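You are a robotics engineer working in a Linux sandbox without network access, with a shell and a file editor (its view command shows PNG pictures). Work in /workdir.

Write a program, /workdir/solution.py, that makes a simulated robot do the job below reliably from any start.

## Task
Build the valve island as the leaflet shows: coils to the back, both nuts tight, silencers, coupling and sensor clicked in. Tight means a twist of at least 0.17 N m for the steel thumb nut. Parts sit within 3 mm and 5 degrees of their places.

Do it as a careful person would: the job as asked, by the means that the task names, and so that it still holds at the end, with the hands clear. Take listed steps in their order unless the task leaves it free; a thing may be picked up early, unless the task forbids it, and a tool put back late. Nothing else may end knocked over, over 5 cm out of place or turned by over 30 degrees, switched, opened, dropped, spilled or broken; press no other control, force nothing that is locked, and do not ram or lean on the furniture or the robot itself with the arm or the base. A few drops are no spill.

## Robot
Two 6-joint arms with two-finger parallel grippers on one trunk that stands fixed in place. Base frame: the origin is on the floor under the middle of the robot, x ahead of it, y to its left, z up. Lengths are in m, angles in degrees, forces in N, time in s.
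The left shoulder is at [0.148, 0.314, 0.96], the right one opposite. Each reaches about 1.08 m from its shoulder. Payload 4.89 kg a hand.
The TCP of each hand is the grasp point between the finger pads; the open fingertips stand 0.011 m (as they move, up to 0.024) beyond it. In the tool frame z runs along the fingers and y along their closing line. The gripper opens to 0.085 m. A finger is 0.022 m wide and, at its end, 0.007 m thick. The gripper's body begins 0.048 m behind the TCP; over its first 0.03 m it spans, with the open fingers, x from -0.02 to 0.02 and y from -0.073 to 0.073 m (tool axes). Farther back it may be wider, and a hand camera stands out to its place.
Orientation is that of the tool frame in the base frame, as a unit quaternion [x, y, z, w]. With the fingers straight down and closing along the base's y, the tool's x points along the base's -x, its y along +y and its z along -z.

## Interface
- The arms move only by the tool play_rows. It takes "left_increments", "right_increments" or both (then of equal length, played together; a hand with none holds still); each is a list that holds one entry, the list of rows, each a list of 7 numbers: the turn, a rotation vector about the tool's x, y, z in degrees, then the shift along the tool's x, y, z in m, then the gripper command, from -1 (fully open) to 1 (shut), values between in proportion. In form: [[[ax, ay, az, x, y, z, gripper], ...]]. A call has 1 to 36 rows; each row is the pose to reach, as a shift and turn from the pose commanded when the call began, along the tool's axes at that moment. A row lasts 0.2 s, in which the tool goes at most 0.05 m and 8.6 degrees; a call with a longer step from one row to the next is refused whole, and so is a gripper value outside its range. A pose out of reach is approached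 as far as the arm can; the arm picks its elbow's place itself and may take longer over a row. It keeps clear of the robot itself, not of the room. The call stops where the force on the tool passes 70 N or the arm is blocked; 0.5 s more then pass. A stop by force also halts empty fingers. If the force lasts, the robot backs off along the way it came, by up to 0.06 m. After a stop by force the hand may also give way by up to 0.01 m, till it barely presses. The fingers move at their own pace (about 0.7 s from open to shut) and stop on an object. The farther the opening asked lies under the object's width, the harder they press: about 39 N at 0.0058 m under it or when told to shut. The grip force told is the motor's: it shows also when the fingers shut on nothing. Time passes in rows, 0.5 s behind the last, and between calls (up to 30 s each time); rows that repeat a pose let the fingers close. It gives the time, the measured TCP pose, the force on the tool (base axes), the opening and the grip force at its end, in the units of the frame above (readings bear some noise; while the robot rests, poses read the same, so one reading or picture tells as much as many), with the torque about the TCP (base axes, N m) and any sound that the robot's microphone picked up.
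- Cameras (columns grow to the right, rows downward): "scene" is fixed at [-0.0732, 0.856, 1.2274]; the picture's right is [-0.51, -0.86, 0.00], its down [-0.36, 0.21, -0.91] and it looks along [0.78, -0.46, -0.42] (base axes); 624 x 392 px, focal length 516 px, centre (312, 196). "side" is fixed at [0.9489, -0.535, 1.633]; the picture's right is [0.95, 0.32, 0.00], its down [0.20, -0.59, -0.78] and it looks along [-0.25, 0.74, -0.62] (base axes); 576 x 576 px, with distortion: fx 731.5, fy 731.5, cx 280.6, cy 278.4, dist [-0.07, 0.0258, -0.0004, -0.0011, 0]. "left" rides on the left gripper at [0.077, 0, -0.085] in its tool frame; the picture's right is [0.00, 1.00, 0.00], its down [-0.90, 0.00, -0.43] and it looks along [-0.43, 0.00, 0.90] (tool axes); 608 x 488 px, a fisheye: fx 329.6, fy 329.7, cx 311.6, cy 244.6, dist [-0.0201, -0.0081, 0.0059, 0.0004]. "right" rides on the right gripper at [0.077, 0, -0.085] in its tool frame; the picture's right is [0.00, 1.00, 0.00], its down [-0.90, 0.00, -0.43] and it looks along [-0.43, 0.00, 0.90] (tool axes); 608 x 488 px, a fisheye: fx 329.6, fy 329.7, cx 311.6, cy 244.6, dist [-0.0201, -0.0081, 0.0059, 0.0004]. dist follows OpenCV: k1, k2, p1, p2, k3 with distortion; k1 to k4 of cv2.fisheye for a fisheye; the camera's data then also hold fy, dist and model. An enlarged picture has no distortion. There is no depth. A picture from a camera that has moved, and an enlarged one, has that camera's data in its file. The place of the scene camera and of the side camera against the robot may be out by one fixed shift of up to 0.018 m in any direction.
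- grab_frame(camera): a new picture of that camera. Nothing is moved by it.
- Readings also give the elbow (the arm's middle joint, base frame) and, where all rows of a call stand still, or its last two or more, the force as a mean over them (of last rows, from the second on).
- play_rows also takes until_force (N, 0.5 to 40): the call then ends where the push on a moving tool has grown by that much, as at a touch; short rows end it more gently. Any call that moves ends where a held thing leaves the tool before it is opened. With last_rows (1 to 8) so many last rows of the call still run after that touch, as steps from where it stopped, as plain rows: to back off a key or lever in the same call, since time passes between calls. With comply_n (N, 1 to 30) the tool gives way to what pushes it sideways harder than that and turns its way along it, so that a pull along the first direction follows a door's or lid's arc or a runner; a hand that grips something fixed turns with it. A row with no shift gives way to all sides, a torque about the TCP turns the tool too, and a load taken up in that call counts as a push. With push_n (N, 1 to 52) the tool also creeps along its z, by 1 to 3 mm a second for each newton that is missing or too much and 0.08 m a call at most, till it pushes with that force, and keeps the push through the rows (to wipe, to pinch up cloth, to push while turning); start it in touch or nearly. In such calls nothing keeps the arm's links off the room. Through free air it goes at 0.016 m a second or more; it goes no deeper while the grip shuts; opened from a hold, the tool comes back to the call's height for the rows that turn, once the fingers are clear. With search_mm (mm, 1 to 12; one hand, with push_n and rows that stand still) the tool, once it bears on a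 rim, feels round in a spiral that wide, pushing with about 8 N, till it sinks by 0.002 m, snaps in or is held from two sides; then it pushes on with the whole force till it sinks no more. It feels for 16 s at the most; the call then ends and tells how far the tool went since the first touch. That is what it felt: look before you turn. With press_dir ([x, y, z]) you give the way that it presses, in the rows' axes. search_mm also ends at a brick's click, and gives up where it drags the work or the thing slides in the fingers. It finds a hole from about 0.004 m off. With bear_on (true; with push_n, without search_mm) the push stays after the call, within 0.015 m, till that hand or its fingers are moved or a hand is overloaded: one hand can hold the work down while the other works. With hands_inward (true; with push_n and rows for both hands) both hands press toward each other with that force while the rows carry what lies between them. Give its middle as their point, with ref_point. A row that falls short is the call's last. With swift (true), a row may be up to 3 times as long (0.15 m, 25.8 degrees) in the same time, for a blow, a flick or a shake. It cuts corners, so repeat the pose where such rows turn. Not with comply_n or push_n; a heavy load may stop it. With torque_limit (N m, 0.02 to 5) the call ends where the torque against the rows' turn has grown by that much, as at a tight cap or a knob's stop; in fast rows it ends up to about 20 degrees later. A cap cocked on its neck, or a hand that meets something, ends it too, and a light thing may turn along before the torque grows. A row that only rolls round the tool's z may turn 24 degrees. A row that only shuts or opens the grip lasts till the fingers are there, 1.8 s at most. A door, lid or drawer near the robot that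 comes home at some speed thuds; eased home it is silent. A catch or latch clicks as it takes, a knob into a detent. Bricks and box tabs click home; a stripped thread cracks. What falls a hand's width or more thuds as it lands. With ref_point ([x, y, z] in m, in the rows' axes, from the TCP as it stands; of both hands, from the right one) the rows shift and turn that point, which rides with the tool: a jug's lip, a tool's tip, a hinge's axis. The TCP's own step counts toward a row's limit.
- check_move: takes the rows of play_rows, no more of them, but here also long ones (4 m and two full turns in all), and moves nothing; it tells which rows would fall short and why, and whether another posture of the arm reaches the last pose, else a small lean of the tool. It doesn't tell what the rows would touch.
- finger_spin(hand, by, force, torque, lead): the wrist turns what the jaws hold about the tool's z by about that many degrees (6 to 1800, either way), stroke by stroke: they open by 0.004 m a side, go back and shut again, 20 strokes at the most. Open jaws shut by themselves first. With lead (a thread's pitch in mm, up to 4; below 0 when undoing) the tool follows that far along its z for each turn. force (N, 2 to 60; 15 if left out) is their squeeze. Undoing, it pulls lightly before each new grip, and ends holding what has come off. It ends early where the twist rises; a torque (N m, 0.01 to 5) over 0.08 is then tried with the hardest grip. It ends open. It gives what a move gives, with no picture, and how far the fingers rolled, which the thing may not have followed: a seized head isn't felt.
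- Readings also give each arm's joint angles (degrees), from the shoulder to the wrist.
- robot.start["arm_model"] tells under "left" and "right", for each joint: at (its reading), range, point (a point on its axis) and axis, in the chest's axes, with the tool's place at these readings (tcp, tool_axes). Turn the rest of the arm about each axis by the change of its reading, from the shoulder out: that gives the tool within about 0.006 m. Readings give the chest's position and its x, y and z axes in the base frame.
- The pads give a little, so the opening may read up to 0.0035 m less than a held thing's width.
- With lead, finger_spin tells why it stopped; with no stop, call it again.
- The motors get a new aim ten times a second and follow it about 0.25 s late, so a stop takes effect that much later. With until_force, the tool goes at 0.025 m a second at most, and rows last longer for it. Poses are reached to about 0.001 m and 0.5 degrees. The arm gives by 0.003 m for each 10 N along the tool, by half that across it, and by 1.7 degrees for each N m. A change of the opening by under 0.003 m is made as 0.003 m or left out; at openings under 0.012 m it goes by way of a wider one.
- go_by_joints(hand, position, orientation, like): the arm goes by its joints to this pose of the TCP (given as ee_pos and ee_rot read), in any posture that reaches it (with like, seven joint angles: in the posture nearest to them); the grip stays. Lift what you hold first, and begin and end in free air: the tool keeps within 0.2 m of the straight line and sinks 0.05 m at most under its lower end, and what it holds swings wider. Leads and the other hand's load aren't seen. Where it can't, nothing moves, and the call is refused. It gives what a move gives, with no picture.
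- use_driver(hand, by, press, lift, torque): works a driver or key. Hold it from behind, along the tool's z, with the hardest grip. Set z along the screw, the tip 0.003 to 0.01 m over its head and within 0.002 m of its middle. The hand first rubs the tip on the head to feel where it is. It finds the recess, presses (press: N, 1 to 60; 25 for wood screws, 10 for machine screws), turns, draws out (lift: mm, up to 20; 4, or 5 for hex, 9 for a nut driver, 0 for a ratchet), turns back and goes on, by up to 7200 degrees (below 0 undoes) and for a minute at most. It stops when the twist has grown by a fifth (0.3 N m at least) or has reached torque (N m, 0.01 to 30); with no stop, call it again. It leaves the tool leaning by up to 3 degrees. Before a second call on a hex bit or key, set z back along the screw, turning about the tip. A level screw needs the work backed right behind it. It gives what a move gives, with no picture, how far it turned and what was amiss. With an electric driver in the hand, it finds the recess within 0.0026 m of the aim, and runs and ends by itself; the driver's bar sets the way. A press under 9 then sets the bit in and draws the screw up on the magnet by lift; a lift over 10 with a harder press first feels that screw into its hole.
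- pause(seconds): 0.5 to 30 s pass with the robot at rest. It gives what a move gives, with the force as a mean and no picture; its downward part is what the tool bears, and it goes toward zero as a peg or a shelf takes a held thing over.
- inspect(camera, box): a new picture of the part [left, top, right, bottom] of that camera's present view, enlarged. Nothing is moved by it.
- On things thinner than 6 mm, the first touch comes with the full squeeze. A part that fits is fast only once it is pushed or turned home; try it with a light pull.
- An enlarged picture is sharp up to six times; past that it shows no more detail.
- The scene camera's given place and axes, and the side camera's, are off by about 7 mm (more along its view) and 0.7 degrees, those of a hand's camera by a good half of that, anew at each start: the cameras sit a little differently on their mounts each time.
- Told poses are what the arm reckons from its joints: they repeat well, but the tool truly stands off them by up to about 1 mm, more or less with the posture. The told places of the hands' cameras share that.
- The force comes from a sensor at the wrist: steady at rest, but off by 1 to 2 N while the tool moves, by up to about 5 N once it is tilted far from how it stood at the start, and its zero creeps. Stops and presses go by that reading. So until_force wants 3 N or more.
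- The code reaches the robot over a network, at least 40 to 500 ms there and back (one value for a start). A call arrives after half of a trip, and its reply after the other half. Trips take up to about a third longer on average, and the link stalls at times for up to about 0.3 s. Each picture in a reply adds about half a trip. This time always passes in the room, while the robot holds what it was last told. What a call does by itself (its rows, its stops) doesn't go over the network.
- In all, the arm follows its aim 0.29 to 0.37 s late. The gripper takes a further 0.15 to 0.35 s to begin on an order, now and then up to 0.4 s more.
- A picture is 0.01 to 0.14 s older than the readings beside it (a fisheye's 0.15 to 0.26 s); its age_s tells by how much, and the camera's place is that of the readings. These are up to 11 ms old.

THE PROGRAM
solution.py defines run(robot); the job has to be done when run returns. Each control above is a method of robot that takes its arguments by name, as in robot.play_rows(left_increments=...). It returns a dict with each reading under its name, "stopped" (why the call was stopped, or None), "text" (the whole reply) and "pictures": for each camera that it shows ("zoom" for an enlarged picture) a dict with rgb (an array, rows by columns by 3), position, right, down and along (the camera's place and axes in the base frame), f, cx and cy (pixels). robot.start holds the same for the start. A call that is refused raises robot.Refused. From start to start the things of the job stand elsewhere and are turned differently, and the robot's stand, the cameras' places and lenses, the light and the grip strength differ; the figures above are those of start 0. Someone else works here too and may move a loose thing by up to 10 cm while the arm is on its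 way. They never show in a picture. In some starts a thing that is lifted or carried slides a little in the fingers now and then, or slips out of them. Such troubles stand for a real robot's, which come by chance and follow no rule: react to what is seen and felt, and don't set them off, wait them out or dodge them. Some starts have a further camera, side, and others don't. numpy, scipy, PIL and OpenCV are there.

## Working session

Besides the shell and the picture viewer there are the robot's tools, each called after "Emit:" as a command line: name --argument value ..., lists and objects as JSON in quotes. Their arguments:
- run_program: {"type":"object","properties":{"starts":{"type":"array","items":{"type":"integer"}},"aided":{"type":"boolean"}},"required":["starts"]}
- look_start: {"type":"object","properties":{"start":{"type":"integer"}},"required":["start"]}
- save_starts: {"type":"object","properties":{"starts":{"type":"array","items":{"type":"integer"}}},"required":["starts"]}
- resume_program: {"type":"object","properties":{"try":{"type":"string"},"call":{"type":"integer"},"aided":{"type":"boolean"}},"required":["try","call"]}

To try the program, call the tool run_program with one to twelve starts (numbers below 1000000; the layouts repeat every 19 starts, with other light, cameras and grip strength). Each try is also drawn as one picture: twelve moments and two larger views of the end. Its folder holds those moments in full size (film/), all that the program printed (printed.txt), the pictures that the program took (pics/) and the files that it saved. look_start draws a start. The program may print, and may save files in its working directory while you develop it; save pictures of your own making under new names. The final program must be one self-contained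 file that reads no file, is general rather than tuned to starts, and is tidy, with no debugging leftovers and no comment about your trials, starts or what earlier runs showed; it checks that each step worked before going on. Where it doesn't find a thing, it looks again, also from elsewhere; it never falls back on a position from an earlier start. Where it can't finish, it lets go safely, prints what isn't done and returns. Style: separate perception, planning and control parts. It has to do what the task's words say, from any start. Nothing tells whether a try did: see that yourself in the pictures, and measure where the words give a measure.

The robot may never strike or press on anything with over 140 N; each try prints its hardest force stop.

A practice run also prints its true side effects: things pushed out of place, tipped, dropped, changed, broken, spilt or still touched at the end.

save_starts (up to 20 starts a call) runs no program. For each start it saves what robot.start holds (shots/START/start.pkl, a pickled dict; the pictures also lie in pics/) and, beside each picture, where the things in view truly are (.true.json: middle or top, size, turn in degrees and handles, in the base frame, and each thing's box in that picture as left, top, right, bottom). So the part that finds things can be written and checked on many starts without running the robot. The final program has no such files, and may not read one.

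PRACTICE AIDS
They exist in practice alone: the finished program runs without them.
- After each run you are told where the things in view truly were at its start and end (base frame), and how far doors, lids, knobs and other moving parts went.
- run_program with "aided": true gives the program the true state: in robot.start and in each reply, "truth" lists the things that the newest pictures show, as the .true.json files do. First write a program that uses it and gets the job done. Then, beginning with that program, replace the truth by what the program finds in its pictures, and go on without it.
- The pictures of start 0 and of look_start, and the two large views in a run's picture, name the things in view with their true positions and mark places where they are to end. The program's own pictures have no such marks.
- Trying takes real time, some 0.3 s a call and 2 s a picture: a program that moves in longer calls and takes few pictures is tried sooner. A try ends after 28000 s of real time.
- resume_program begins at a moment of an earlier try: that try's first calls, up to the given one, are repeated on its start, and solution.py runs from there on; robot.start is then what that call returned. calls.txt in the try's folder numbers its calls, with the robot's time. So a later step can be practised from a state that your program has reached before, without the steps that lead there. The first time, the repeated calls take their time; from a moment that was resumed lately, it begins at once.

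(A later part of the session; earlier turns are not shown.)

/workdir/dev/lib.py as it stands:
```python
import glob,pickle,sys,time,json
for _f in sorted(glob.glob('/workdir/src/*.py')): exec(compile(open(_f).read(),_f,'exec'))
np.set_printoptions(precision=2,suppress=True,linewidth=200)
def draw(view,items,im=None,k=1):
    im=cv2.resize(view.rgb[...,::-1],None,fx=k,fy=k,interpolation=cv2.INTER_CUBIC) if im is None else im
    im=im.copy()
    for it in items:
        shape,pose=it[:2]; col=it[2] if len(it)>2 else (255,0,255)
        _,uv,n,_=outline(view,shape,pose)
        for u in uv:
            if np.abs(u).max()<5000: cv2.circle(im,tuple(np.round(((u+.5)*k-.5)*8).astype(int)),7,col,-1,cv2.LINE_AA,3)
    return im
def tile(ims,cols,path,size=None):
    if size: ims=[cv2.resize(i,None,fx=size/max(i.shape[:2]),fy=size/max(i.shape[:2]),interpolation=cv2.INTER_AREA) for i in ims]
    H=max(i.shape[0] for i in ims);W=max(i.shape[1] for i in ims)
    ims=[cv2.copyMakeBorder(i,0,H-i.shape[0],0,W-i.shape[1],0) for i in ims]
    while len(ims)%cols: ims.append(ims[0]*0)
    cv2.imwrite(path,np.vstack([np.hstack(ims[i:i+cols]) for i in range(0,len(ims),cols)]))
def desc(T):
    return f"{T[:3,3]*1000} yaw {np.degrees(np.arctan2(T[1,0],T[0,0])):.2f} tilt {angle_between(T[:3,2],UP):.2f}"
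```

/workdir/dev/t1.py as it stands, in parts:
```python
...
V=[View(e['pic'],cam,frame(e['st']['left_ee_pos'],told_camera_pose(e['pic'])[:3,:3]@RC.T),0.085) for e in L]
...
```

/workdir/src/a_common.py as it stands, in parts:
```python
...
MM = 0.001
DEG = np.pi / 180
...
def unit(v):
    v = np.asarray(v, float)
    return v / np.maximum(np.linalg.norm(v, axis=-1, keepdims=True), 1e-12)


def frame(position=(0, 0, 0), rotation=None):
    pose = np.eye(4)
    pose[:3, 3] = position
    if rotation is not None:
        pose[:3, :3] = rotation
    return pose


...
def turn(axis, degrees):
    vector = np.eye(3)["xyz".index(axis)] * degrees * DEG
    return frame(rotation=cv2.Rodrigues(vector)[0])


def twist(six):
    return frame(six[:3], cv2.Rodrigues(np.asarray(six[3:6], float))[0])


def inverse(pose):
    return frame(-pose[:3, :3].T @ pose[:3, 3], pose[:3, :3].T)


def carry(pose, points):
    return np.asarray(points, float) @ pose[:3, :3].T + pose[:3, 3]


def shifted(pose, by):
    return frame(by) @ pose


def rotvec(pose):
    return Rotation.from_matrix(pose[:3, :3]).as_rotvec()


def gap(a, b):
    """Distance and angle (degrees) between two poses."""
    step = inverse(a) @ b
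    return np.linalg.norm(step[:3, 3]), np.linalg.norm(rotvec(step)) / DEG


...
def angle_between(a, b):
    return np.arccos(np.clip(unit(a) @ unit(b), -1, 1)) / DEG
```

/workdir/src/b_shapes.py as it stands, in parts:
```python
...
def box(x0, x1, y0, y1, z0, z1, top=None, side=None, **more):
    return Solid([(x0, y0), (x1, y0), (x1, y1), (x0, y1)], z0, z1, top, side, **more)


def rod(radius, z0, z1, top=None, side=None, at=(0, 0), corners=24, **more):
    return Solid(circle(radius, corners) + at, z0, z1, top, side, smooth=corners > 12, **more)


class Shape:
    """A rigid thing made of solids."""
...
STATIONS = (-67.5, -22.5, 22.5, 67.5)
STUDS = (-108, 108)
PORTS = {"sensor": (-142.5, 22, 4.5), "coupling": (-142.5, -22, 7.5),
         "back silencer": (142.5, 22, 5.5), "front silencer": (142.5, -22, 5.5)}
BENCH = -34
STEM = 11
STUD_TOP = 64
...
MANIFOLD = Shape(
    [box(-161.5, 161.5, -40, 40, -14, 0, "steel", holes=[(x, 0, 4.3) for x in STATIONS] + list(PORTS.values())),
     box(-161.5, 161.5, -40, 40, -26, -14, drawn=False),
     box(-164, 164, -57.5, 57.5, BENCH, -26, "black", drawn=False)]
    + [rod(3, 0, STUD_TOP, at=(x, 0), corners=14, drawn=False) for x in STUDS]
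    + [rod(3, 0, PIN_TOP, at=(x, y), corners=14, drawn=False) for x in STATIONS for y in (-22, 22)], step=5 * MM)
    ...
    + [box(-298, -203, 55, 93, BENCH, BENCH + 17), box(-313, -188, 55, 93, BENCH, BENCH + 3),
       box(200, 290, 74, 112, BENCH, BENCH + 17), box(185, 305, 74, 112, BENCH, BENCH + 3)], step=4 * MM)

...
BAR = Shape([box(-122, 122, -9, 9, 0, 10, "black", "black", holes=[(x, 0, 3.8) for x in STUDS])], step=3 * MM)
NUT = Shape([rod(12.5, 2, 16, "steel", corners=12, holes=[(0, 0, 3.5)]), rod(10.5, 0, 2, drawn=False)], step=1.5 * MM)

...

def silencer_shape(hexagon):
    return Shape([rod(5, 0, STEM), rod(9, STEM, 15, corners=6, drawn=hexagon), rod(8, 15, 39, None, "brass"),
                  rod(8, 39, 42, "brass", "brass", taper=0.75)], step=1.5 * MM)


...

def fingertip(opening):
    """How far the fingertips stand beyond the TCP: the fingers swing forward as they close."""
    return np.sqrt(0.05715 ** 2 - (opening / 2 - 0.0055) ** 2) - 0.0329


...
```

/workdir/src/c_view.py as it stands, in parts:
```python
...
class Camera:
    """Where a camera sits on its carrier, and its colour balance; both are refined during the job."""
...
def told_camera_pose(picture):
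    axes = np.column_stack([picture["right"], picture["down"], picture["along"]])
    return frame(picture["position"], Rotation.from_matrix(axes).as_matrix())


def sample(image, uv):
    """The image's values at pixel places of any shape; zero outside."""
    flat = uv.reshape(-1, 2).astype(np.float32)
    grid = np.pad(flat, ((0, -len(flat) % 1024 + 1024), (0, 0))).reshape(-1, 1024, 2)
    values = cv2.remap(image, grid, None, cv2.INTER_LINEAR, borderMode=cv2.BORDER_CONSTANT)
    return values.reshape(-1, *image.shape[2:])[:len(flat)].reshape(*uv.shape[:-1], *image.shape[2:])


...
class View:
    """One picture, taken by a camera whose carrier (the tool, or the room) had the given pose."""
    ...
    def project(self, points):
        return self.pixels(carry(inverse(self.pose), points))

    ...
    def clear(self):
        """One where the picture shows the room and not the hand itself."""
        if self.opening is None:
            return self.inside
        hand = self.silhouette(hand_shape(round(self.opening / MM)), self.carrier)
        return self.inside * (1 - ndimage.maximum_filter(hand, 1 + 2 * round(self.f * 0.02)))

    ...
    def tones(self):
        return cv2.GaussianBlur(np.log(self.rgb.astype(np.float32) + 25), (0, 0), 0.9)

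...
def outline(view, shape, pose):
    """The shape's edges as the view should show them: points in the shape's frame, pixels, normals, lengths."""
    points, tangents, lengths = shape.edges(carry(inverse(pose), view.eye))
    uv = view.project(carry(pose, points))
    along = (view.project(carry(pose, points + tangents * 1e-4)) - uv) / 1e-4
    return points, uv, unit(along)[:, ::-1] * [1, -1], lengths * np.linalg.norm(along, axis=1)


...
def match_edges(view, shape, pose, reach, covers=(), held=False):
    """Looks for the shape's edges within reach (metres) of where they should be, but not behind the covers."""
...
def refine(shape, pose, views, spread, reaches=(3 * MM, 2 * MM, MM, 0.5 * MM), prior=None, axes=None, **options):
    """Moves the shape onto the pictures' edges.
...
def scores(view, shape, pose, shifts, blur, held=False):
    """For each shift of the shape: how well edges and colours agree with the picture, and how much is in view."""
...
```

View /workdir/tmp/a.png

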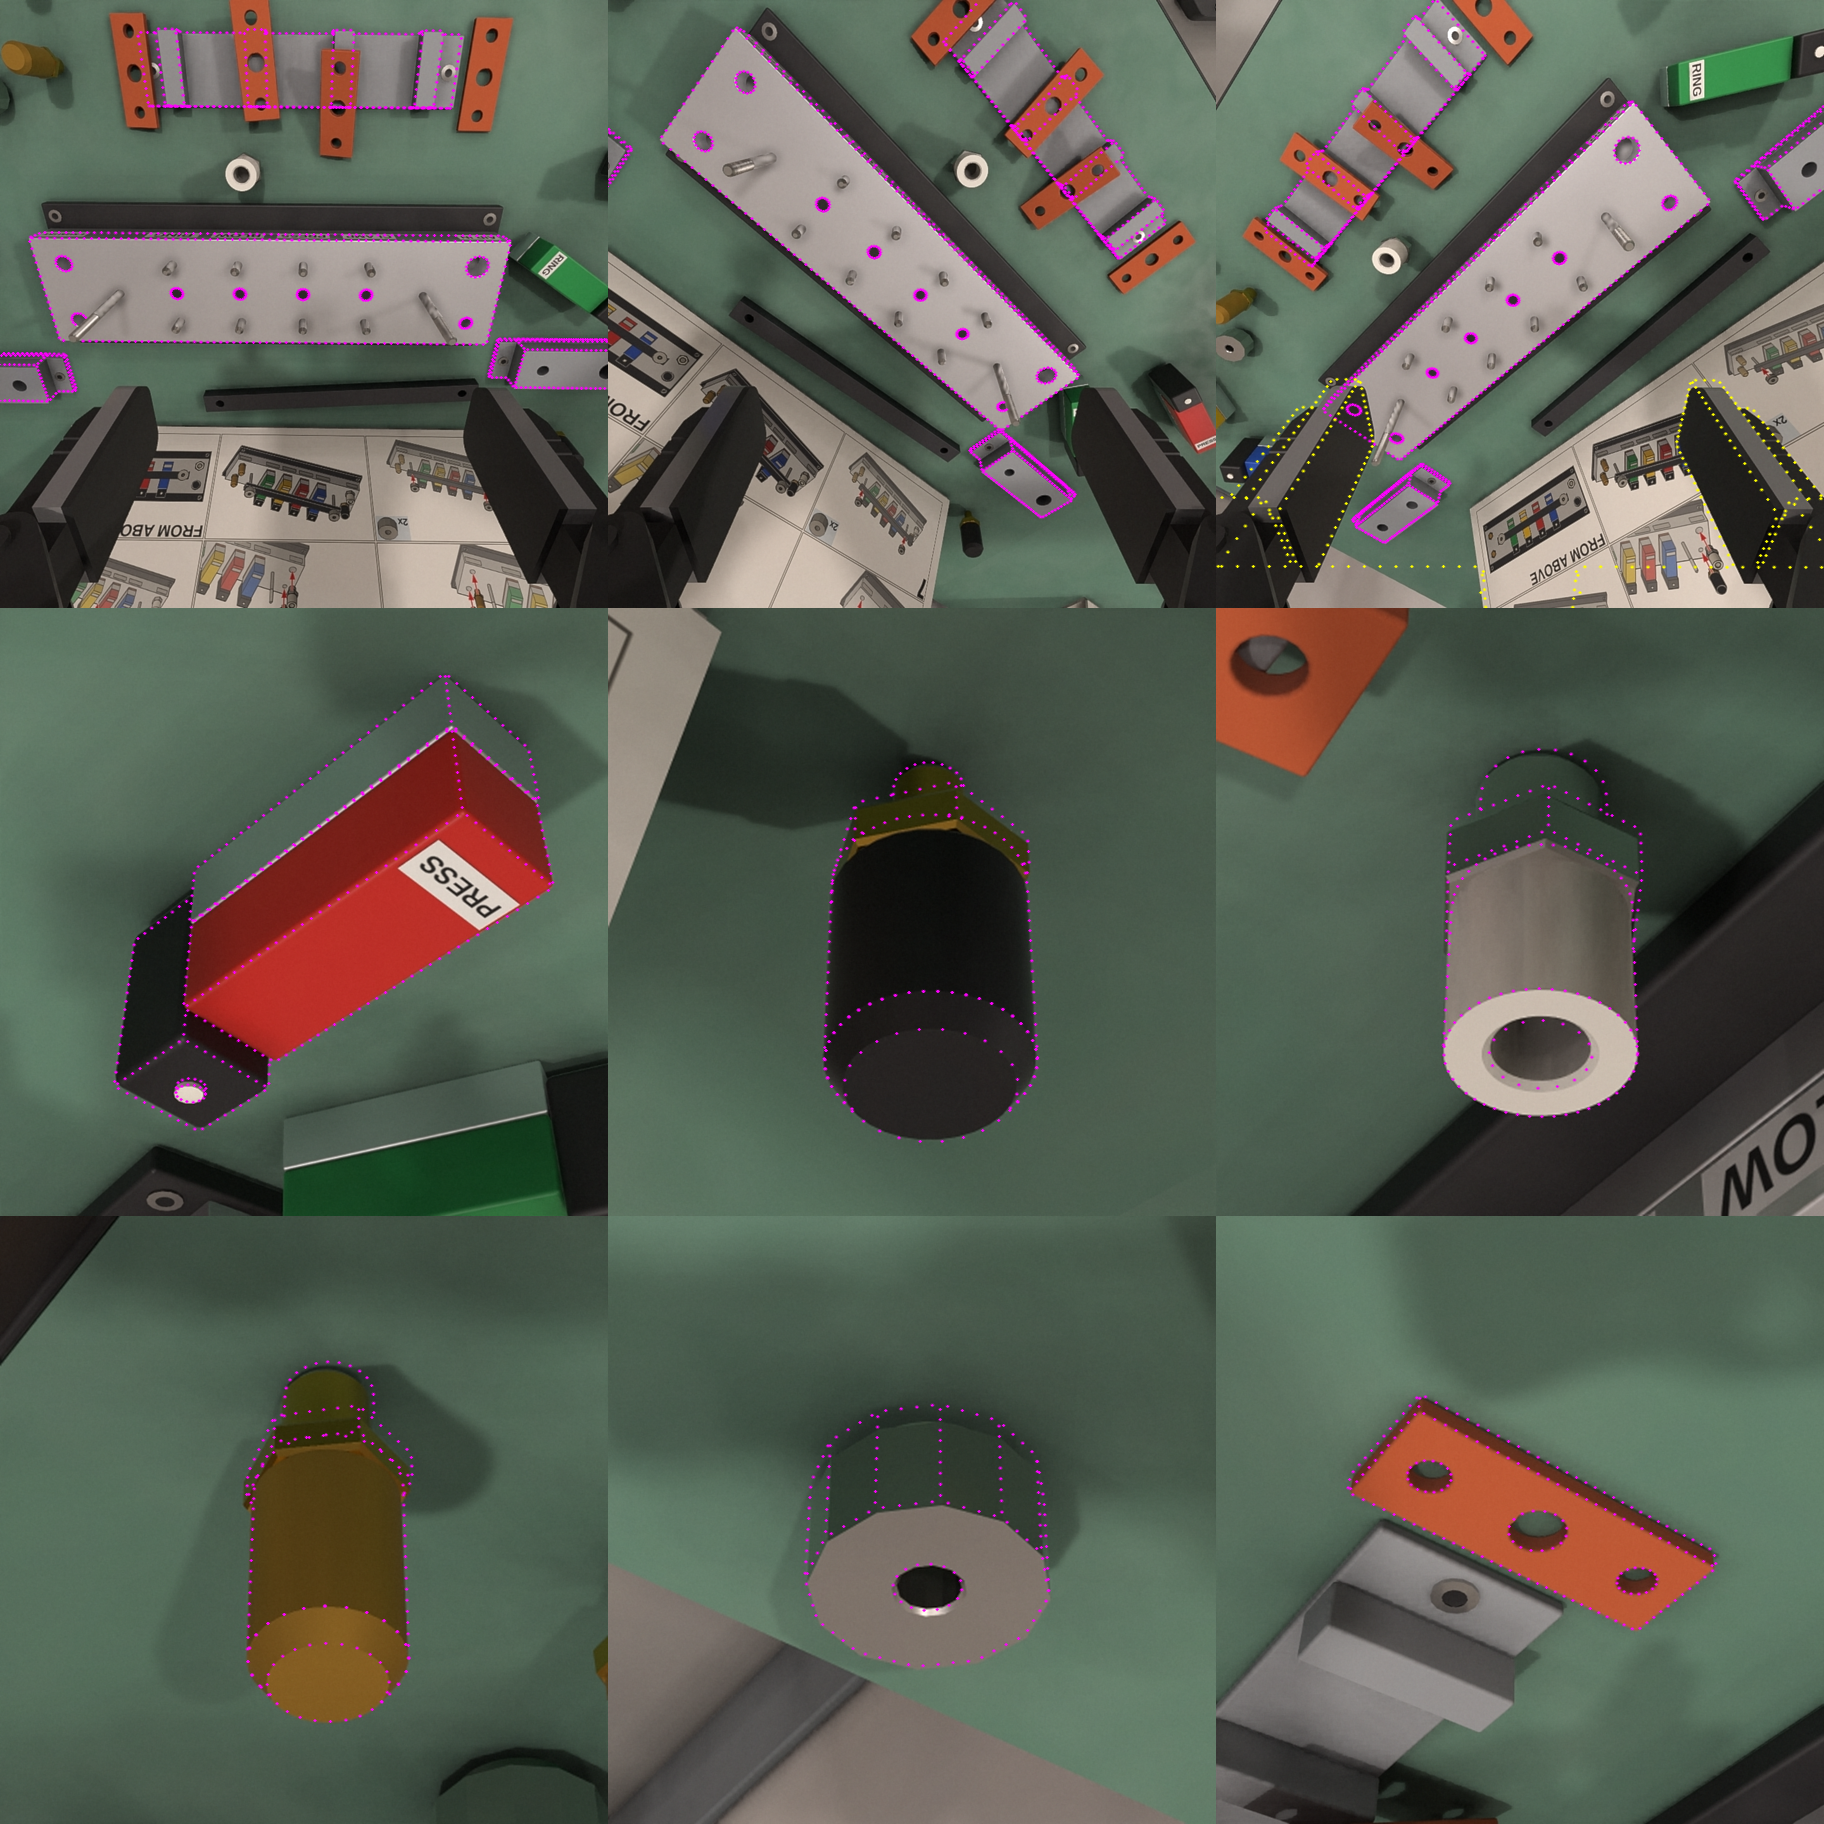

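```bash
cd /workdir && cat > dev/t2.py <<'E'
exec(open('dev/t1.py').read().split('for v in V[:9]:\n    f=refine')[0])
def sharp(sh,T,vs):
    tot=0;n=0
    for v in vs:
        _,uv,nn,l=outline(v,sh,T); k=sample(v.clear,uv)>.99
        g=np.linalg.norm(sample(v.tones,uv+nn*1.)-sample(v.tones,uv-nn*1.),axis=1)
        tot+=(g/(g+.2)*l*k).sum(); n+=(l*k).sum()
    return tot/n
def tune(mk,p,T,vs,spread):
    p=dict(p)
    for it in range(3):
        T=refine(mk(**p),T,vs,spread,reaches=(MM,.5*MM)).pose
        Ts=[refine(mk(**p),T,[v],[1,1,.1,.05,.05,1],reaches=(MM,.5*MM)).pose for v in vs]
        for k in p:
            c=p[k]+np.array([-1.2,-.9,-.6,-.3,-.15,0,.15,.3,.6,.9,1.2] if it<2 else [-.2,-.1,0,.1,.2])
            s=[sum(sharp(mk(**{**p,k:x}),t,[v]) for v,t in zip(vs,Ts)) for x in c]; p[k]=round(float(c[np.argmax(s)]),2)
    print(p,max(s)/len(vs),desc(T), desc(refine(mk(**p),T,vs,[5]*6,reaches=(MM,.5*MM)).pose))
def fit(rs,z0,zs,R,zh,zb,r,zt,rt,H):
    return Shape([rod(rs,z0,zs),rod(R,zs,zh,corners=6),rod(r,zb,zt),rod(r,zt,H,taper=rt/r)],step=1.5*MM)
def cou(rs,z0,zs,R,zh,zb,r,H,h):
    return Shape([rod(rs,z0,zs),rod(R,zs,zh,corners=6),rod(r,zb,H,holes=[(0,0,h)])],step=1.5*MM)
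sp=[5,5,.2,.05,.05,10]
tune(fit,dict(rs=4,z0=0.5,zs=12,R=11,zh=16.5,zb=17,r=10.5,zt=41,rt=8.5,H=44),frame([0.6126,0.8003,.7202])@turn('z',-104),V[13:15],sp)
tune(cou,dict(rs=7,z0=0.5,zs=12,R=11.5,zh=18.5,zb=19,r=9.5,H=38,h=5.2),frame([0.6382,0.4396,.7202])@turn('z',168),V[15:18],sp)
tune(fit,dict(rs=5,z0=0.5,zs=12,R=9,zh=15.5,zb=16,r=8,zt=39,rt=6,H=42),frame([0.6435,0.2772,.7202])@turn('z',148),V[18:21],sp)
tune(lambda R,z0,H,h,r,z1:Shape([rod(R,z0,H,corners=12,holes=[(0,0,h)]),rod(r,z1,z0)],step=1.5*MM),dict(R=12.5,z0=3,H=16,h=3.5,r=10.5,z1=0),frame([0.8324,0.1848,.7201])@turn('z',-105.4),V[21:24],sp)
tune(lambda a,b,z,r,r1,r2,r3,x,y:Shape([box(-a,a,-b,b,z,0,holes=[(q,0,r) for q in STATIONS]+[(-x,y,r1),(-x,-y,r2),(x,y,r3),(x,-y,r3)]),box(-161.5, 161.5, -39.9, 39.9, -26, z, drawn=False)],step=5*MM),dict(a=161.5,b=40,z=-14,r=4.3,r1=4.5,r2=7.5,r3=5.5,x=142.5,y=22),M,V[:9],[1]*6)
E
python3 dev/t2.py
```

```text
[-0.11 -0.06  0.02 -0.39  0.49  2.27 -0.03 -0.01 -0.37 -2.31  1.2  -2.    0.47] 0.19719755172552833 [684.47 508.28 753.67] yaw -45.11 tilt 0.15 [-1.25 -0.85 13.47]
[-0.03  0.03  0.15  0.11  0.12  0.03 -0.   -0.   -0.05  0.66  0.07  0.03  0.  ] 0.19147407738580716 [684.47 508.28 753.62] yaw -45.11 tilt 0.12 [-1.28 -0.82 13.62]
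{'rs': 3.4, 'z0': 0.5, 'zs': 12.9, 'R': 11.0, 'zh': 17.3, 'zb': 18.7, 'r': 10.5, 'zt': 41.0, 'rt': 8.5, 'H': 44.0} 0.5975381284983508 [612.58 799.88 719.93] yaw -104.62 tilt 0.01 [612.53 800.1  719.94] yaw -104.40 tilt 0.38
{'rs': 6.1, 'z0': 0.2, 'zs': 12.8, 'R': 11.5, 'zh': 19.25, 'zb': 18.45, 'r': 9.5, 'H': 37.85, 'h': 5.7} 0.6025951808700896 [637.53 439.16 720.71] yaw 167.65 tilt 0.01 [638.1  439.31 720.18] yaw 167.08 tilt 0.91
{'rs': 4.85, 'z0': 1.4, 'zs': 12.9, 'R': 9.0, 'zh': 16.3, 'zb': 16.15, 'r': 8.0, 'zt': 39.0, 'rt': 6.0, 'H': 42.0} 0.5817642899538097 [643.35 276.86 720.11] yaw 147.76 tilt 0.01 [643.24 276.88 720.11] yaw 147.90 tilt 0.20
{'R': 12.5, 'z0': 4.0, 'H': 16.0, 'h': 3.8, 'r': 10.75, 'z1': 0.0} 0.5127671372544712 [832.39 184.75 720.18] yaw -105.29 tilt 0.00 [832.44 184.73 720.19] yaw -105.35 tilt 0.26
{'a': 161.65, 'b': 40.05, 'z': -16.6, 'r': 4.15, 'r1': 4.2, 'r2': 7.35, 'r3': 5.3, 'x': 142.65, 'y': 22.0} 0.8051434526067701 [684.5  508.27 753.49] yaw -45.10 tilt 0.32 [684.49 508.26 753.54] yaw -45.10 tilt 0.21
```

```bash
cd /workdir && python3 - <<'E'
s=open('src/b_shapes.py').read()
s=s.replace('''(-142.5, 22, 4.5), "coupling": (-142.5, -22, 7.5),''','''(-142.5, 22, 4.3), "coupling": (-142.5, -22, 7.4),''').replace('(142.5, 22, 5.5), "front silencer": (142.5, -22, 5.5)','(142.5, 22, 5.4), "front silencer": (142.5, -22, 5.4)').replace('STEM = 11','STEM = 13')
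s=s.replace('''box(-161.5, 161.5, -40, 40, -14, 0, "steel", holes=[(x, 0, 4.3) for x in STATIONS] + list(PORTS.values())),
     box(-161.5, 161.5, -40, 40, -26, -14, drawn=False),''','''box(-161.6, 161.6, -40, 40, -0.01, 0, "steel", holes=[(x, 0, 4.2) for x in STATIONS] + list(PORTS.values())),
     box(-161.6, 161.6, -40, 40, -26, 0, drawn=False),''')
s=s.replace('''NUT = Shape([rod(12.5, 2, 16, "steel", corners=12, holes=[(0, 0, 3.5)]), rod(10.5, 0, 2, drawn=False)], step=1.5 * MM)''','''NUT = Shape([rod(12.5, 4, 16, "steel", corners=12, holes=[(0, 0, 3.6)]), rod(10.75, 0, 4)], step=1.5 * MM)''')
a=s.index('def silencer_shape');b=s.index('def fingertip')
s=s[:a]+'''def fitting_shape(stem, hexagon, head, with_hexagon):
    """A push-in fitting. Without the hexagon's edges it looks the same however it is turned."""
    radius, top, colour = hexagon
    return Shape([rod(stem - 1, 0, 1.2, drawn=False), rod(stem, 1.2, STEM, None, colour),
                  rod(radius, STEM, top, None, colour, corners=6, drawn=with_hexagon), *head], step=1.5 * MM)


SILENCER = (4.9, (9, 16.5, "brass"), [rod(8, 16.5, 39, None, "brass"), rod(8, 39, 42, "brass", "brass", taper=0.75)])
SENSOR = (3.9, (11, 17.5, "brass"), [rod(10.5, 17.5, 41, None, "black"), rod(10.5, 41, 44, "black", "black", taper=0.81)])
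COUPLING = (6.9, (11.5, 19.3, None), [rod(9.5, 19.3, 38, "white", "white", holes=[(0, 0, 5.5)])])


'''+s[b:]
s=s.replace('''box(200, 290, 74, 112, BENCH, BENCH + 17), box(185, 305''','''box(200, 290, 74, 112, BENCH, BENCH + 17), box(185, 305''')
open('src/b_shapes.py','w').write(s)
E
cat > src/d_find.py <<'E'
# ======================================================================================
# Perception: the manifold, the camera's mount and the loose parts
# ======================================================================================

BENCH_HEIGHTS = (0.66, 0.69, 0.72, 0.75, 0.78, 0.81)


def manifold_guesses(views, count=3):
    """Rough poses of the manifold, best first: a bright plate of its size with darker ground all round."""
    cell, cells = 5 * MM, 300
    offsets = (np.arange(cells) - cells / 2) * cell
    grid = np.stack([*np.meshgrid(offsets, offsets), np.zeros((cells, cells))], -1)
    hits = []
    for height in BENCH_HEIGHTS:
        middle = frame([0.6, 0.2, height - BENCH * MM])
        flats = []
        for view in views:
            uv = view.project(carry(middle, grid))
            seen = sample(view.clear, uv)
            flats.append(np.dstack([seen, seen * sample(view.tones[..., 0], uv), seen * sample(view.tones[..., 0], uv) ** 2]))
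        for yaw in range(0, 180, 3):
            spin = cv2.getRotationMatrix2D((cells / 2, cells / 2), yaw, 1)
            merit = sum(plate_merit(cv2.warpAffine(flat, spin, (cells, cells))) for flat in flats)
            row, column = np.unravel_index(merit.argmax(), merit.shape)
            hits.append((merit.max(), middle @ turn("z", yaw) @ frame(grid[row, column])))
    guesses = []
    for _, pose in sorted(hits, key=lambda hit: -hit[0]):
        if len(guesses) < count and all(gap(pose, other)[0] > 0.12 for other in guesses):
            guesses.append(pose if pose[:2, 1] @ pose[:2, 3] > 0 else pose @ turn("z", 180))
    return guesses


def plate_merit(flat):
    """Rates each cell of a top view (seen, tone, squared tone) as the middle of the manifold."""
    def patch(size, shift=(0, 0)):
        sums = np.roll(cv2.blur(flat, size), shift, (1, 0))
        seen = np.maximum(sums[..., 0], 1e-3)
        return sums[..., 1] / seen, sums[..., 2] / seen, seen

    top, square, seen = patch((61, 13))
    sides = [patch((61, 3), (0, s * 11)) for s in (-1, 1)] + [patch((4, 13), (s * 36, 0)) for s in (-1, 1)]
    contrast = np.min([np.where(part > 0.3, top - tone, 9) for tone, _, part in sides], 0)
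    uneven = np.sqrt(np.maximum(square - top ** 2, 0))
    return np.clip(contrast - uneven, 0, 0.6) * seen * (seen > 0.5) * np.mean([side[2] for side in sides], 0)


def square_grid(half, step):
    offsets = np.arange(-round(half / step), round(half / step) + 1) * step
    return np.array([(x, y, 0) for x in offsets for y in offsets])


def lock_on_manifold(view, guess, reach):
    """The manifold as this one picture shows it, from a guess that may be off by reach (metres)."""
    shifts = square_grid(reach, 2.5 * MM)
    middle, towards = guess[:3, 3], view.eye - guess[:3, 3]
    hits = []
    for nearer in np.arange(-reach, reach + MM, 8 * MM):
        for yaw in np.arange(-2, 3) * reach / (15 * MM):
            pose = frame(middle + unit(towards) * nearer, guess[:3, :3]) @ turn("z", yaw)
            edge, _, seen = scores(view, MANIFOLD, pose, shifts, 2.5 * MM)
            hits.append(((edge * seen).max(), shifted(pose, shifts[(edge * seen).argmax()])))
    best = sorted(hits, key=lambda hit: -hit[0])[:3]
    fits = [refine(MANIFOLD, pose, [view], (30, 30, 30, 1.5, 1.5, 5), (5 * MM, 3 * MM, 2 * MM, MM)) for _, pose in best]
    return max(fits, key=lambda fit: fit.support)


def calibrate(camera, views, poses):
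    """Finds the camera's true mount, and returns the one manifold pose that agrees with all the views."""
    manifold = frame(np.mean([pose[:3, 3] for pose in poses], 0)) @ turn("z", heading(poses[0]))
    for _ in range(2):
        matches = [match_edges(view, MANIFOLD, pose, 1.5 * MM) for view, pose in zip(views, poses)]
        mount, start = camera.mount, manifold

        def misses(x):
            camera.mount = mount @ twist(x[:6])
            pose = start @ twist(np.r_[x[6:9], 0, 0, x[9]])
            return np.concatenate([m.misses(pose) * m.weights for m in matches] + [x[:6] * 50])

        x = least_squares(misses, np.zeros(10), x_scale=1e-3).x
        x = least_squares(misses, x, x_scale=1e-3, loss="cauchy", f_scale=0.5).x
        misses(x)
        manifold = start @ twist(np.r_[x[6:9], 0, 0, x[9]])
        poses = [manifold] * len(views)
    return manifold
E
cat >> src/a_common.py <<'E'


def heading(pose, axis=0):
    """The compass direction (degrees) of one of the pose's axes."""
    return np.arctan2(pose[1, axis], pose[0, axis]) / DEG
E
cat > dev/t3.py <<'E'
exec(open('dev/lib.py').read())
for s in range(19):
    d=pickle.load(open(f'shots/{s}/start.pkl','rb'))
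    V={}
    for n,p in d['pictures'].items():
        if n in('left','right'):
            T=frame(d[n+'_ee_pos'],Rotation.from_quat(d[n+'_ee_rot']).as_matrix()); V[n]=View(p,Camera(inverse(T)@told_camera_pose(p)),T,0.085)
        else: V[n]=View(p,Camera(told_camera_pose(p)),np.eye(4))
    t=time.time()
    true=frame([0.6845,0.5083,.754] if s not in(4,5,7) else [0.6138,0.4376,.754])@turn('z',-45)
    o=[]
    for names in (('scene','left','right','side'),('scene','left','right')):
        g=manifold_guesses([V[n] for n in names]); e=inverse(true)@g[0]; o.append(f'{e[:3,3]*1000} {heading(e):.0f}')
    print(s,o,round(time.time()-t,1),(V['left'].camera.mount[:3,3]*1000),rotvec(V['left'].camera.mount)/DEG,d['pictures']['left']['rgb'].shape)
E
python3 dev/t3.py
```

```text
0 ['[-1.75 -2.75  0.  ] -0', '[ 18.9   24.96 -30.  ] -3'] 14.2 [ 77.    1.2 -84.9] [-20.01 -19.92  88.42] (488, 608, 3)
1 ['[  3.25 -27.75  30.  ] -0', '[-46.4   -3.09   0.  ] 3'] 13.9 [ 78.2  -0.1 -84.9] [-20.1  -20.05  88.28] (488, 608, 3)
2 ['[ 8.25 -7.75  0.  ] -0', '[13.25 -7.75  0.  ] -0'] 14.7 [ 76.3   0.8 -84.6] [-19.92 -20.02  88.44] (488, 608, 3)
3 ['[18.25 -2.75  0.  ] -0', '[3.25 2.25 0.  ] -0'] 14.3 [ 76.2  -0.9 -84.7] [-20.07 -20.06  88.34] (488, 608, 3)
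4 ['[-11.75  -2.77   0.  ] -0', '[-11.21  -1.39   0.  ] 3'] 14.0 [ 78.37   0.31 -84.84] [-20.14 -20.06  88.35] (488, 608, 3)
5 ['[  1.59 -14.34   0.  ] -3', '[  6.58 -14.61   0.  ] -3'] 14.1 [ 77.13  -1.43 -85.06] [-19.97 -19.91  88.38] (488, 608, 3)
6 ['[ -5.94 -10.98   0.  ] 3', '[ 3.25 -7.75  0.  ] -0'] 14.5 [ 77.7  -0.2 -84.7] [-20.04 -19.99  88.36] (488, 608, 3)
7 ['[  8.25 -12.77   0.  ] -0', '[ 8.25 -2.77  0.  ] -0'] 14.3 [ 77.7  -1.2 -84.7] [-19.92 -19.98  88.4 ] (488, 608, 3)
8 ['[-16.75   7.25   0.  ] -0', '[ 3.79 -5.46  0.  ] 3'] 13.4 [ 76.7    1.12 -84.8 ] [-20.01 -20.03  88.4 ] (488, 608, 3)
9 ['[-1.75  2.25  0.  ] -0', '[-1.75 -2.75  0.  ] -0'] 13.1 [ 78.     1.07 -83.6 ] [-20.01 -20.01  88.34] (488, 608, 3)
10 ['[-7.63 -3.69  0.  ] -3', '[-7.63 -3.69  0.  ] -3'] 13.4 [ 77.1   -0.85 -84.7 ] [-20.03 -19.99  88.46] (488, 608, 3)
11 ['[8.25 7.25 0.  ] -0', '[-6.75  7.25  0.  ] -0'] 13.4 [ 75.2  -0.1 -84.8] [-19.9  -19.93  88.4 ] (488, 608, 3)
12 ['[-26.75  -7.75   0.  ] -0', '[53.25 -2.75 30.  ] -0'] 13.4 [ 77.5   0.8 -84.7] [-19.96 -20.01  88.41] (488, 608, 3)
13 ['[  8.25 -12.75   0.  ] -0', '[  8.25 -12.75   0.  ] -0'] 13.4 [ 75.77  -0.02 -84.75] [-19.98 -20.01  88.43] (488, 608, 3)
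14 ['[  3.25 -12.75   0.  ] -0', '[-1.35 -2.93  0.  ] 6'] 12.4 [ 77.23  -1.3  -85.05] [-19.9  -19.93  88.39] (488, 608, 3)
15 ['[-1.75 -2.75  0.  ] -0', '[-1.75 -2.75  0.  ] -0'] 12.7 [ 76.1  -0.8 -85.1] [-19.96 -19.97  88.36] (488, 608, 3)
16 ['[-6.75 -7.75  0.  ] -0', '[ 23.25  37.25 -30.  ] -0'] 13.0 [ 75.83  -0.35 -84.75] [-19.94 -20.    88.47] (488, 608, 3)
17 ['[  3.25 -42.75  30.  ] -0', '[  3.25 -42.75  30.  ] -0'] 13.2 [ 78.1   0.5 -84.6] [-20.07 -20.03  88.34] (488, 608, 3)
18 ['[-12.63  -3.43   0.  ] -3', '[-12.63  -3.43   0.  ] -3'] 13.2 [ 75.8    1.27 -84.7 ] [-19.98 -20.06  88.4 ] (488, 608, 3)
```

```bash
cd /workdir && python3 - <<'E'
s=open('src/d_find.py').read()
a=s.index('BENCH_HEIGHTS =');b=s.index('def plate_merit')
s=s[:a]+'''def manifold_guesses(views, bench_height, count=2):
    """Rough poses of the manifold, best first: a bright plate of its size with darker ground all round."""
    cell, cells = 5 * MM, 300
    offsets = (np.arange(cells) - cells / 2) * cell
    grid = np.stack([*np.meshgrid(offsets, offsets), np.zeros((cells, cells))], -1)
    middle = frame([0.6, 0.2, bench_height - BENCH * MM])
    flats, hits, guesses = [], [], []
    for view in views:
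        uv = view.project(carry(middle, grid))
        seen, tone = sample(view.clear, uv), sample(view.tones[..., 0], uv)
        flats.append(np.dstack([seen, seen * tone, seen * tone ** 2]))
    for yaw in range(0, 180, 3):
        spin = cv2.getRotationMatrix2D((cells / 2, cells / 2), yaw, 1)
        merit = sum(plate_merit(cv2.warpAffine(flat, spin, (cells, cells))) for flat in flats)
        hits.append((merit.max(), middle @ turn("z", yaw) @ frame(grid[np.unravel_index(merit.argmax(), merit.shape)])))
    for _, pose in sorted(hits, key=lambda hit: -hit[0]):
        if len(guesses) < count and all(gap(pose, other)[0] > 0.12 for other in guesses):
            guesses.append(pose if pose[:2, 1] @ pose[:2, 3] > 0 else pose @ turn("z", 180))
    return guesses


'''+s[b:]
open('src/d_find.py','w').write(s)
E
cat > src/f_reach.py <<'E'
# ======================================================================================
# Planning: reach and clearance
# ======================================================================================

def swing(axis, a, b):
    """The angle (degrees) from a to b about the axis."""
    return np.arctan2(axis @ np.cross(a, b), a @ b - (a @ axis) * (b @ axis)) / DEG


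def wrapped(degrees):
    return (degrees + 180) % 360 - 180


@dataclass
class Posture:
    roll: float         # the last joint's reading
    bend: float         # the elbow's angle away from the stretched arm
    links: np.ndarray   # points along the wrist and forearm


class Reach:
    """Inverse kinematics of one arm, for the posture family it starts in (elbow up)."""

    LINK_RADIUS = 0.06

    def __init__(self, model, chest):
        self.points = carry(chest, model["point"])
        self.axes = unit(np.array(model["axis"]) @ chest[:3, :3].T)
        tcp, tool_axes = carry(chest, model["tcp"]), np.array(model["tool_axes"]) @ chest[:3, :3].T
        base, shoulder, _, elbow, wrist, hinge, _ = self.points
        across = self.axes[1]
        self.tool_length = (tcp - hinge) @ tool_axes[2]
        centre = tcp - self.tool_length * tool_axes[2]
        self.sideways = (centre - base) @ across
        self.wrist_sideways = (wrist - centre) @ across
        self.wrist_length = (centre - wrist) @ unit(np.cross(across, -tool_axes[2]))
        self.upper, self.fore = (np.linalg.norm(np.cross(b - a, across)) for a, b in ((shoulder, elbow), (elbow, wrist)))
        self.roll_sense = np.sign(self.axes[6] @ tool_axes[2])
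        self.roll_zero = model["at"][6] - self.roll_sense * swing(tool_axes[2], np.cross(across, -tool_axes[2]), tool_axes[0])
        self.roll_limit = min(np.abs(model["range"][6])) - 6

    def posture(self, pose):
        base, along = self.points[0], pose[:3, 2]
        centre = pose[:3, 3] - self.tool_length * along
        out = (centre - base) * [1, 1, 0]
        bearing = np.arctan2(out[1], out[0]) - np.arcsin(np.clip(self.sideways / np.linalg.norm(out), -1, 1))
        forward, across = np.array([np.cos(bearing), np.sin(bearing), 0]), np.array([-np.sin(bearing), np.cos(bearing), 0])
        hinge = unit(np.cross(across, -along))
        corner = centre - self.wrist_length * hinge
        span = np.array([(corner - base) @ forward, corner[2] - base[2]])
        cosine = (span @ span - self.upper ** 2 - self.fore ** 2) / (2 * self.upper * self.fore)
        bend = np.arccos(np.clip(cosine, -1, 1))
        rise = np.arctan2(span[1], span[0]) + np.arctan2(self.fore * np.sin(bend), self.upper + self.fore * np.cos(bend))
        elbow = base + self.upper * (np.cos(rise) * forward + np.sin(rise) * UP)
        wrist = corner + self.wrist_sideways * across
        links = [centre + 0.05 * along, centre - 0.02 * along, corner, (corner + wrist) / 2,
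                 *np.linspace(wrist, elbow, 6)]
        roll = wrapped(self.roll_zero + self.roll_sense * swing(along, hinge, pose[:3, 0]))
        return Posture(roll, bend / DEG, np.array(links))

    def allows(self, pose):
        posture = self.posture(pose)
        return 15 < posture.bend < 158 and abs(posture.roll) < self.roll_limit

    def between(self, a, b, share):
        """A pose on the straight way from a to b; the last joint turns the way that keeps it in its range."""
        first, last = self.posture(a).roll, self.posture(b).roll
        lean = np.cross(a[:3, 2], b[:3, 2])
        lean = unit(lean) * np.arctan2(np.linalg.norm(lean), a[:3, 2] @ b[:3, 2])
        pose = frame(a[:3, 3] + (b[:3, 3] - a[:3, 3]) * share, cv2.Rodrigues(lean * share)[0] @ a[:3, :3])
        return pose @ turn("z", self.roll_sense * (first + (last - first) * share - self.posture(pose).roll))


def tool_axes(facing, lean=0.0):
    """Fingers down with the camera looking towards the compass direction; lean tips the fingers that way."""
    return turn("z", facing) @ turn("y", 180 - lean)


def looking_at(point, distance, facing, lean, mount):
    """The tool pose that puts the point in the middle of the hand camera's picture."""
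    axes = tool_axes(facing, lean)
    return shifted(axes, point - carry(axes @ mount, [0, 0, distance]))
E
cat > src/h_control.py <<'E'
# ======================================================================================
# Control
# ======================================================================================

FULL_OPENING = 0.085
ROW_SECONDS = 0.2
MAX_ROWS = 36


class Arm:
    """One arm with its gripper and camera."""

    def __init__(self, robot, side):
        self.robot, self.side, self.readings = robot, side, robot.start
        chest = frame(robot.start["chest position"], np.transpose(robot.start["chest axes"]))
        self.reach = Reach(robot.start["arm_model"][side], chest)
        self.asked_opening = FULL_OPENING
        self.lens = robot.start["pictures"].get(side) or robot.grab_frame(camera=side)["pictures"][side]
        self.told_mount = inverse(self.pose) @ told_camera_pose(self.lens)
        self.camera = Camera(self.told_mount)

    def read(self, name):
        return self.readings[f"{self.side}_{name}"]

    @property
    def pose(self):
        return frame(self.read("ee_pos"), Rotation.from_quat(self.read("ee_rot")).as_matrix())

    @property
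    def opening(self):
        return self.read("opening")

    def view_of(self, picture):
        """The camera's axes are told with more digits than the tool's, so the tool's turn is taken from them."""
        axes = told_camera_pose(picture) @ inverse(self.told_mount)
        return View(picture, self.camera, frame(self.pose[:3, 3], axes[:3, :3]), self.opening)

    def look(self):
        return self.view_of(self.robot.grab_frame(camera=self.side)["pictures"][self.side])

    def zoom(self, points, margin=12):
        """An enlarged picture of the part of the view that holds the points."""
        whole = View(self.lens, self.camera, self.pose)
        uv, size = whole.project(points), np.array(whole.rgb.shape[1::-1])
        half = np.clip(np.ptp(uv, axis=0).max() / 2 + margin, 50, 215)
        middle = np.clip((uv.max(0) + uv.min(0)) / 2, half, size - half)
        corners = [int(round(c)) for c in (*(middle - half), *(middle + half))]
        return self.view_of(self.robot.inspect(camera=self.side, box=corners)["pictures"]["zoom"])

    def play(self, poses, **options):
        """Runs one row for each pose. Returns why the arm stopped early, or None."""
        grip = float(np.clip(1 - 2 * self.asked_opening / FULL_OPENING, -1, 1))
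        origin = self.pose
        for first in range(0, len(poses), MAX_ROWS):
            steps = [inverse(origin) @ pose for pose in poses[first:first + MAX_ROWS]]
            rows = [[*map(float, rotvec(step) / DEG), *map(float, step[:3, 3]), grip] for step in steps]
            self.readings = self.robot.play_rows(**{f"{self.side}_increments": [rows]}, **options)
            if self.readings["stopped"]:
                return self.readings["stopped"]
            origin = origin @ steps[-1]
        return None

    def glide(self, start, goal, speed):
        """Poses, one for each row, that ease from start to goal."""
        distance, angle = gap(start, goal)
        angle = max(angle, abs(self.reach.posture(goal).roll - self.reach.posture(start).roll))
        count = int(max(distance / (speed * ROW_SECONDS), angle / 7.5)) + 2
        while True:
            steps = np.minimum(np.minimum(np.arange(1, count + 1), np.arange(count, 0, -1)), 2)
            poses = [self.reach.between(start, goal, share) for share in np.cumsum(steps) / steps.sum()]
            gaps = np.array([gap(a, b) for a, b in zip([start] + poses, poses)])
            if gaps[:, 0].max() < 0.048 and gaps[:, 1].max() < 8.4:
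                return poses
            count += 1

    def move(self, *goals, speed=0.2, **options):
        """Goes through the goals on straight lines and comes to rest."""
        poses = [self.pose]
        for goal in goals:
            poses += self.glide(poses[-1], goal, speed) + [goal]
        return self.play(poses[1:] + [goals[-1]], **options)

    def set_opening(self, opening):
        self.asked_opening = opening
        return self.play([self.pose] * 3)
E
cat > build.py <<'E'
import glob,sys
s='\n\n'.join(open(f).read() for f in sorted(glob.glob('/workdir/src/*.py')))
for f in sys.argv[1:]: s+='\n\n'+open(f).read()
open('/workdir/solution.py','w').write(s); compile(s,'solution.py','exec'); print(len(s.splitlines()),'lines')
E
cat > dev/t4.py <<'E'
exec(open('dev/lib.py').read())
d=pickle.load(open('shots/0/start.pkl','rb'))
R=Reach(d['arm_model']['left'],frame(d['chest position'],np.transpose(d['chest axes'])))
print({k:v for k,v in vars(R).items() if k not in('points','axes')})
for e in pickle.load(open('runs/004_start0/log.pkl','rb'))[::2]:
    st=e['st'];T=frame(st['left_ee_pos'],Rotation.from_quat(st['left_ee_rot']).as_matrix());p=R.posture(T)
    print(round(p.roll,1),round(p.bend,1),p.links[-1]*1000,st['left_joint angles'],st['left_elbow'])
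t=time.time()
for i in range(1000): R.posture(T)
print(time.time()-t, tool_axes(45,20))
E
python3 dev/t4.py
```

```text
{'tool_length': np.float64(0.24207183999999998), 'sideways': np.float64(-0.13396945673585708), 'wrist_sideways': np.float64(0.1269078117835742), 'wrist_length': np.float64(0.09999709137745424), 'upper': np.float64(0.424985421356804), 'fore': np.float64(0.3920189472747209), 'roll_sense': np.float64(-1.0), 'roll_zero': np.float64(-179.9986543743924), 'roll_limit': np.float64(169.0)}
16.9 67.7 [ 287.86  534.43 1300.27] [-26.7, 36.8, 0.0, 67.7, 80.4, 82.4, 16.9] [0.2911, 0.528, 1.2998]
29.9 123.3 [ 135.88  437.66 1378.  ] [-13.2, 10.5, 0.0, 123.3, 151.0, 100.6, 29.9] [0.1369, 0.4312, 1.3779]
-72.1 99.6 [ 178.64  481.46 1363.67] [-27.4, 18.3, 0.0, 99.6, 118.0, 90.1, -72.2] [0.1821, 0.4751, 1.3639]
71.6 96.0 [ 203.4   467.28 1357.49] [-18.3, 20.8, 0.0, 96.0, 116.8, 90.0, 71.6] [0.2062, 0.461, 1.357]
16.7 73.4 [ 307.4   544.27 1282.71] [-26.7, 40.6, 0.0, 73.5, 90.2, 82.6, 16.7] [0.3099, 0.5379, 1.283]
-4.8 158.8 [  86.79  452.26 1383.12] [-50.4, 5.5, 0.0, 158.7, 190.3, 87.6, -4.8] [0.0909, 0.447, 1.383]
-2.1 68.8 [ 264.75  630.27 1267.64] [-45.8, 43.7, 0.0, 68.8, 91.3, 90.4, -2.1] [0.2702, 0.625, 1.2679]
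52.0 105.0 [ 232.19  546.7  1327.54] [-36.3, 30.2, 0.0, 105.0, 147.4, 106.0, 52.1] [0.236, 0.541, 1.3271]
38.7 130.0 [ 230.27  425.99 1349.58] [-2.0, 23.6, 0.0, 130.0, 176.7, 109.9, 38.7] [0.2298, 0.4189, 1.3489]
36.7 89.5 [ 289.06  445.13 1317.35] [-6.3, 32.8, 0.0, 89.6, 104.5, 76.6, 36.7] [0.2901, 0.4382, 1.3169]
-10.8 128.6 [ 193.35  424.03 1363.73] [-1.7, 18.3, 0.0, 128.5, 166.6, 86.1, -10.8] [0.1939, 0.417, 1.364]
61.1 79.0 [ 358.23  315.94 1244.63] [19.2, 48.0, 0.0, 78.9, 140.1, 115.2, 61.2] [0.3561, 0.3089, 1.244]
11.7 113.1 [ 178.82  495.46 1361.23] [-32.4, 19.3, 0.0, 113.1, 110.9, 85.5, 11.8] [0.1821, 0.489, 1.3611]
-54.1 152.0 [  73.19  433.44 1384.77] [-45.8, 2.5, 0.0, 152.0, 165.9, 73.4, -54.2] [0.0779, 0.4292, 1.3851]
0.09966516494750977 [[-0.66 -0.71  0.24  0.  ]
 [-0.66  0.71  0.24  0.  ]
 [-0.34  0.   -0.94  0.  ]
 [ 0.    0.    0.    1.  ]]
```

```bash
cd /workdir && df -h . | tail -1 && cat > dev/log.py <<'E'
import pickle as _pk, time as _time
LOG=[]; TAG=['']
_view_of=Arm.view_of
def _vo(self,picture):
    v=_view_of(self,picture)
    LOG.append(dict(kind='view',tag=TAG[0] or __import__('sys')._getframe(2).f_code.co_name,pic={k:x for k,x in picture.items() if k!='rgb'},carrier=v.carrier,opening=v.opening,mount=self.camera.mount.copy(),gains=self.camera.gains.copy(),time=self.readings.get('time_s'),truth=self.readings.get('truth')))
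    return v
Arm.view_of=_vo
def note(**k): LOG.append(dict(kind='note',**k))
def save_log(): _pk.dump(LOG,open('log.pkl','wb'))
def desc(T):
    return f"{np.round(T[:3,3]*1000,1)} yaw {heading(T):.1f} tilt {angle_between(T[:3,2],UP):.1f}"
E
cat > dev/r1.py <<'E'
def run(robot):
  try:
    arm=Arm(robot,'left'); other=Arm(robot,'right')
    views=[]
    for n,p in robot.start['pictures'].items():
        views.append({'left':arm,'right':other}[n].view_of(p) if n in('left','right') else View(p,Camera(told_camera_pose(p)),np.eye(4)))
    LOG.clear()
    M=manifold_guesses(views,0.72)[0]; print('guess',desc(M))
    other.move(frame([0.42,-0.14,1.14],other.pose[:3,:3]))
    V=[];P=[]
    for i,(f,l,d) in enumerate(((0,0,.31),(-90,-15,.3),(0,-25,.24),(90,-15,.3),(0,22,.29))):
        arm.move(looking_at(M[:3,3],d,heading(M,1)+f,l,arm.camera.mount))
        v=arm.zoom(carry(M,MANIFOLD.solids[0].corners),margin=25)
        fit=lock_on_manifold(v,M,30*MM if i==0 else 20*MM); print(desc(fit.pose),round(fit.support,2),v.f)
        V.append(v);P.append(fit.pose)
        if i==0: M=frame(fit.pose[:3,3])@turn('z',heading(fit.pose))
    M=calibrate(arm.camera,V,P); print('M',desc(M),np.round((inverse(arm.told_mount)@arm.camera.mount)[:3,3]*1000,2),np.round(rotvec(inverse(arm.told_mount)@arm.camera.mount)/DEG,2))
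    for v in V: print('   ',desc(refine(MANIFOLD,M,[v],[20]*3+[.1,.1,5]).pose))
    note(M=M,mount=arm.camera.mount)
    for x,y,f,l in ((-270,150,0,0),(-290,-60,0,-15),(0,-110,0,-20),(0,70,0,-5),(270,-70,0,-15),(270,150,0,0)):
        for dl in range(0,40,5):
            T=looking_at(carry(M,np.array([x,y,BENCH])*MM),0.31,heading(M,1)+f,l+dl,arm.camera.mount)
            if arm.reach.allows(T): break
        arm.move(T); arm.look()
  finally: save_log()
E
python3 build.py dev/log.py dev/r1.py
```

```text
/dev/vda        252G  1.6G   80G   2% /
820 lines
```

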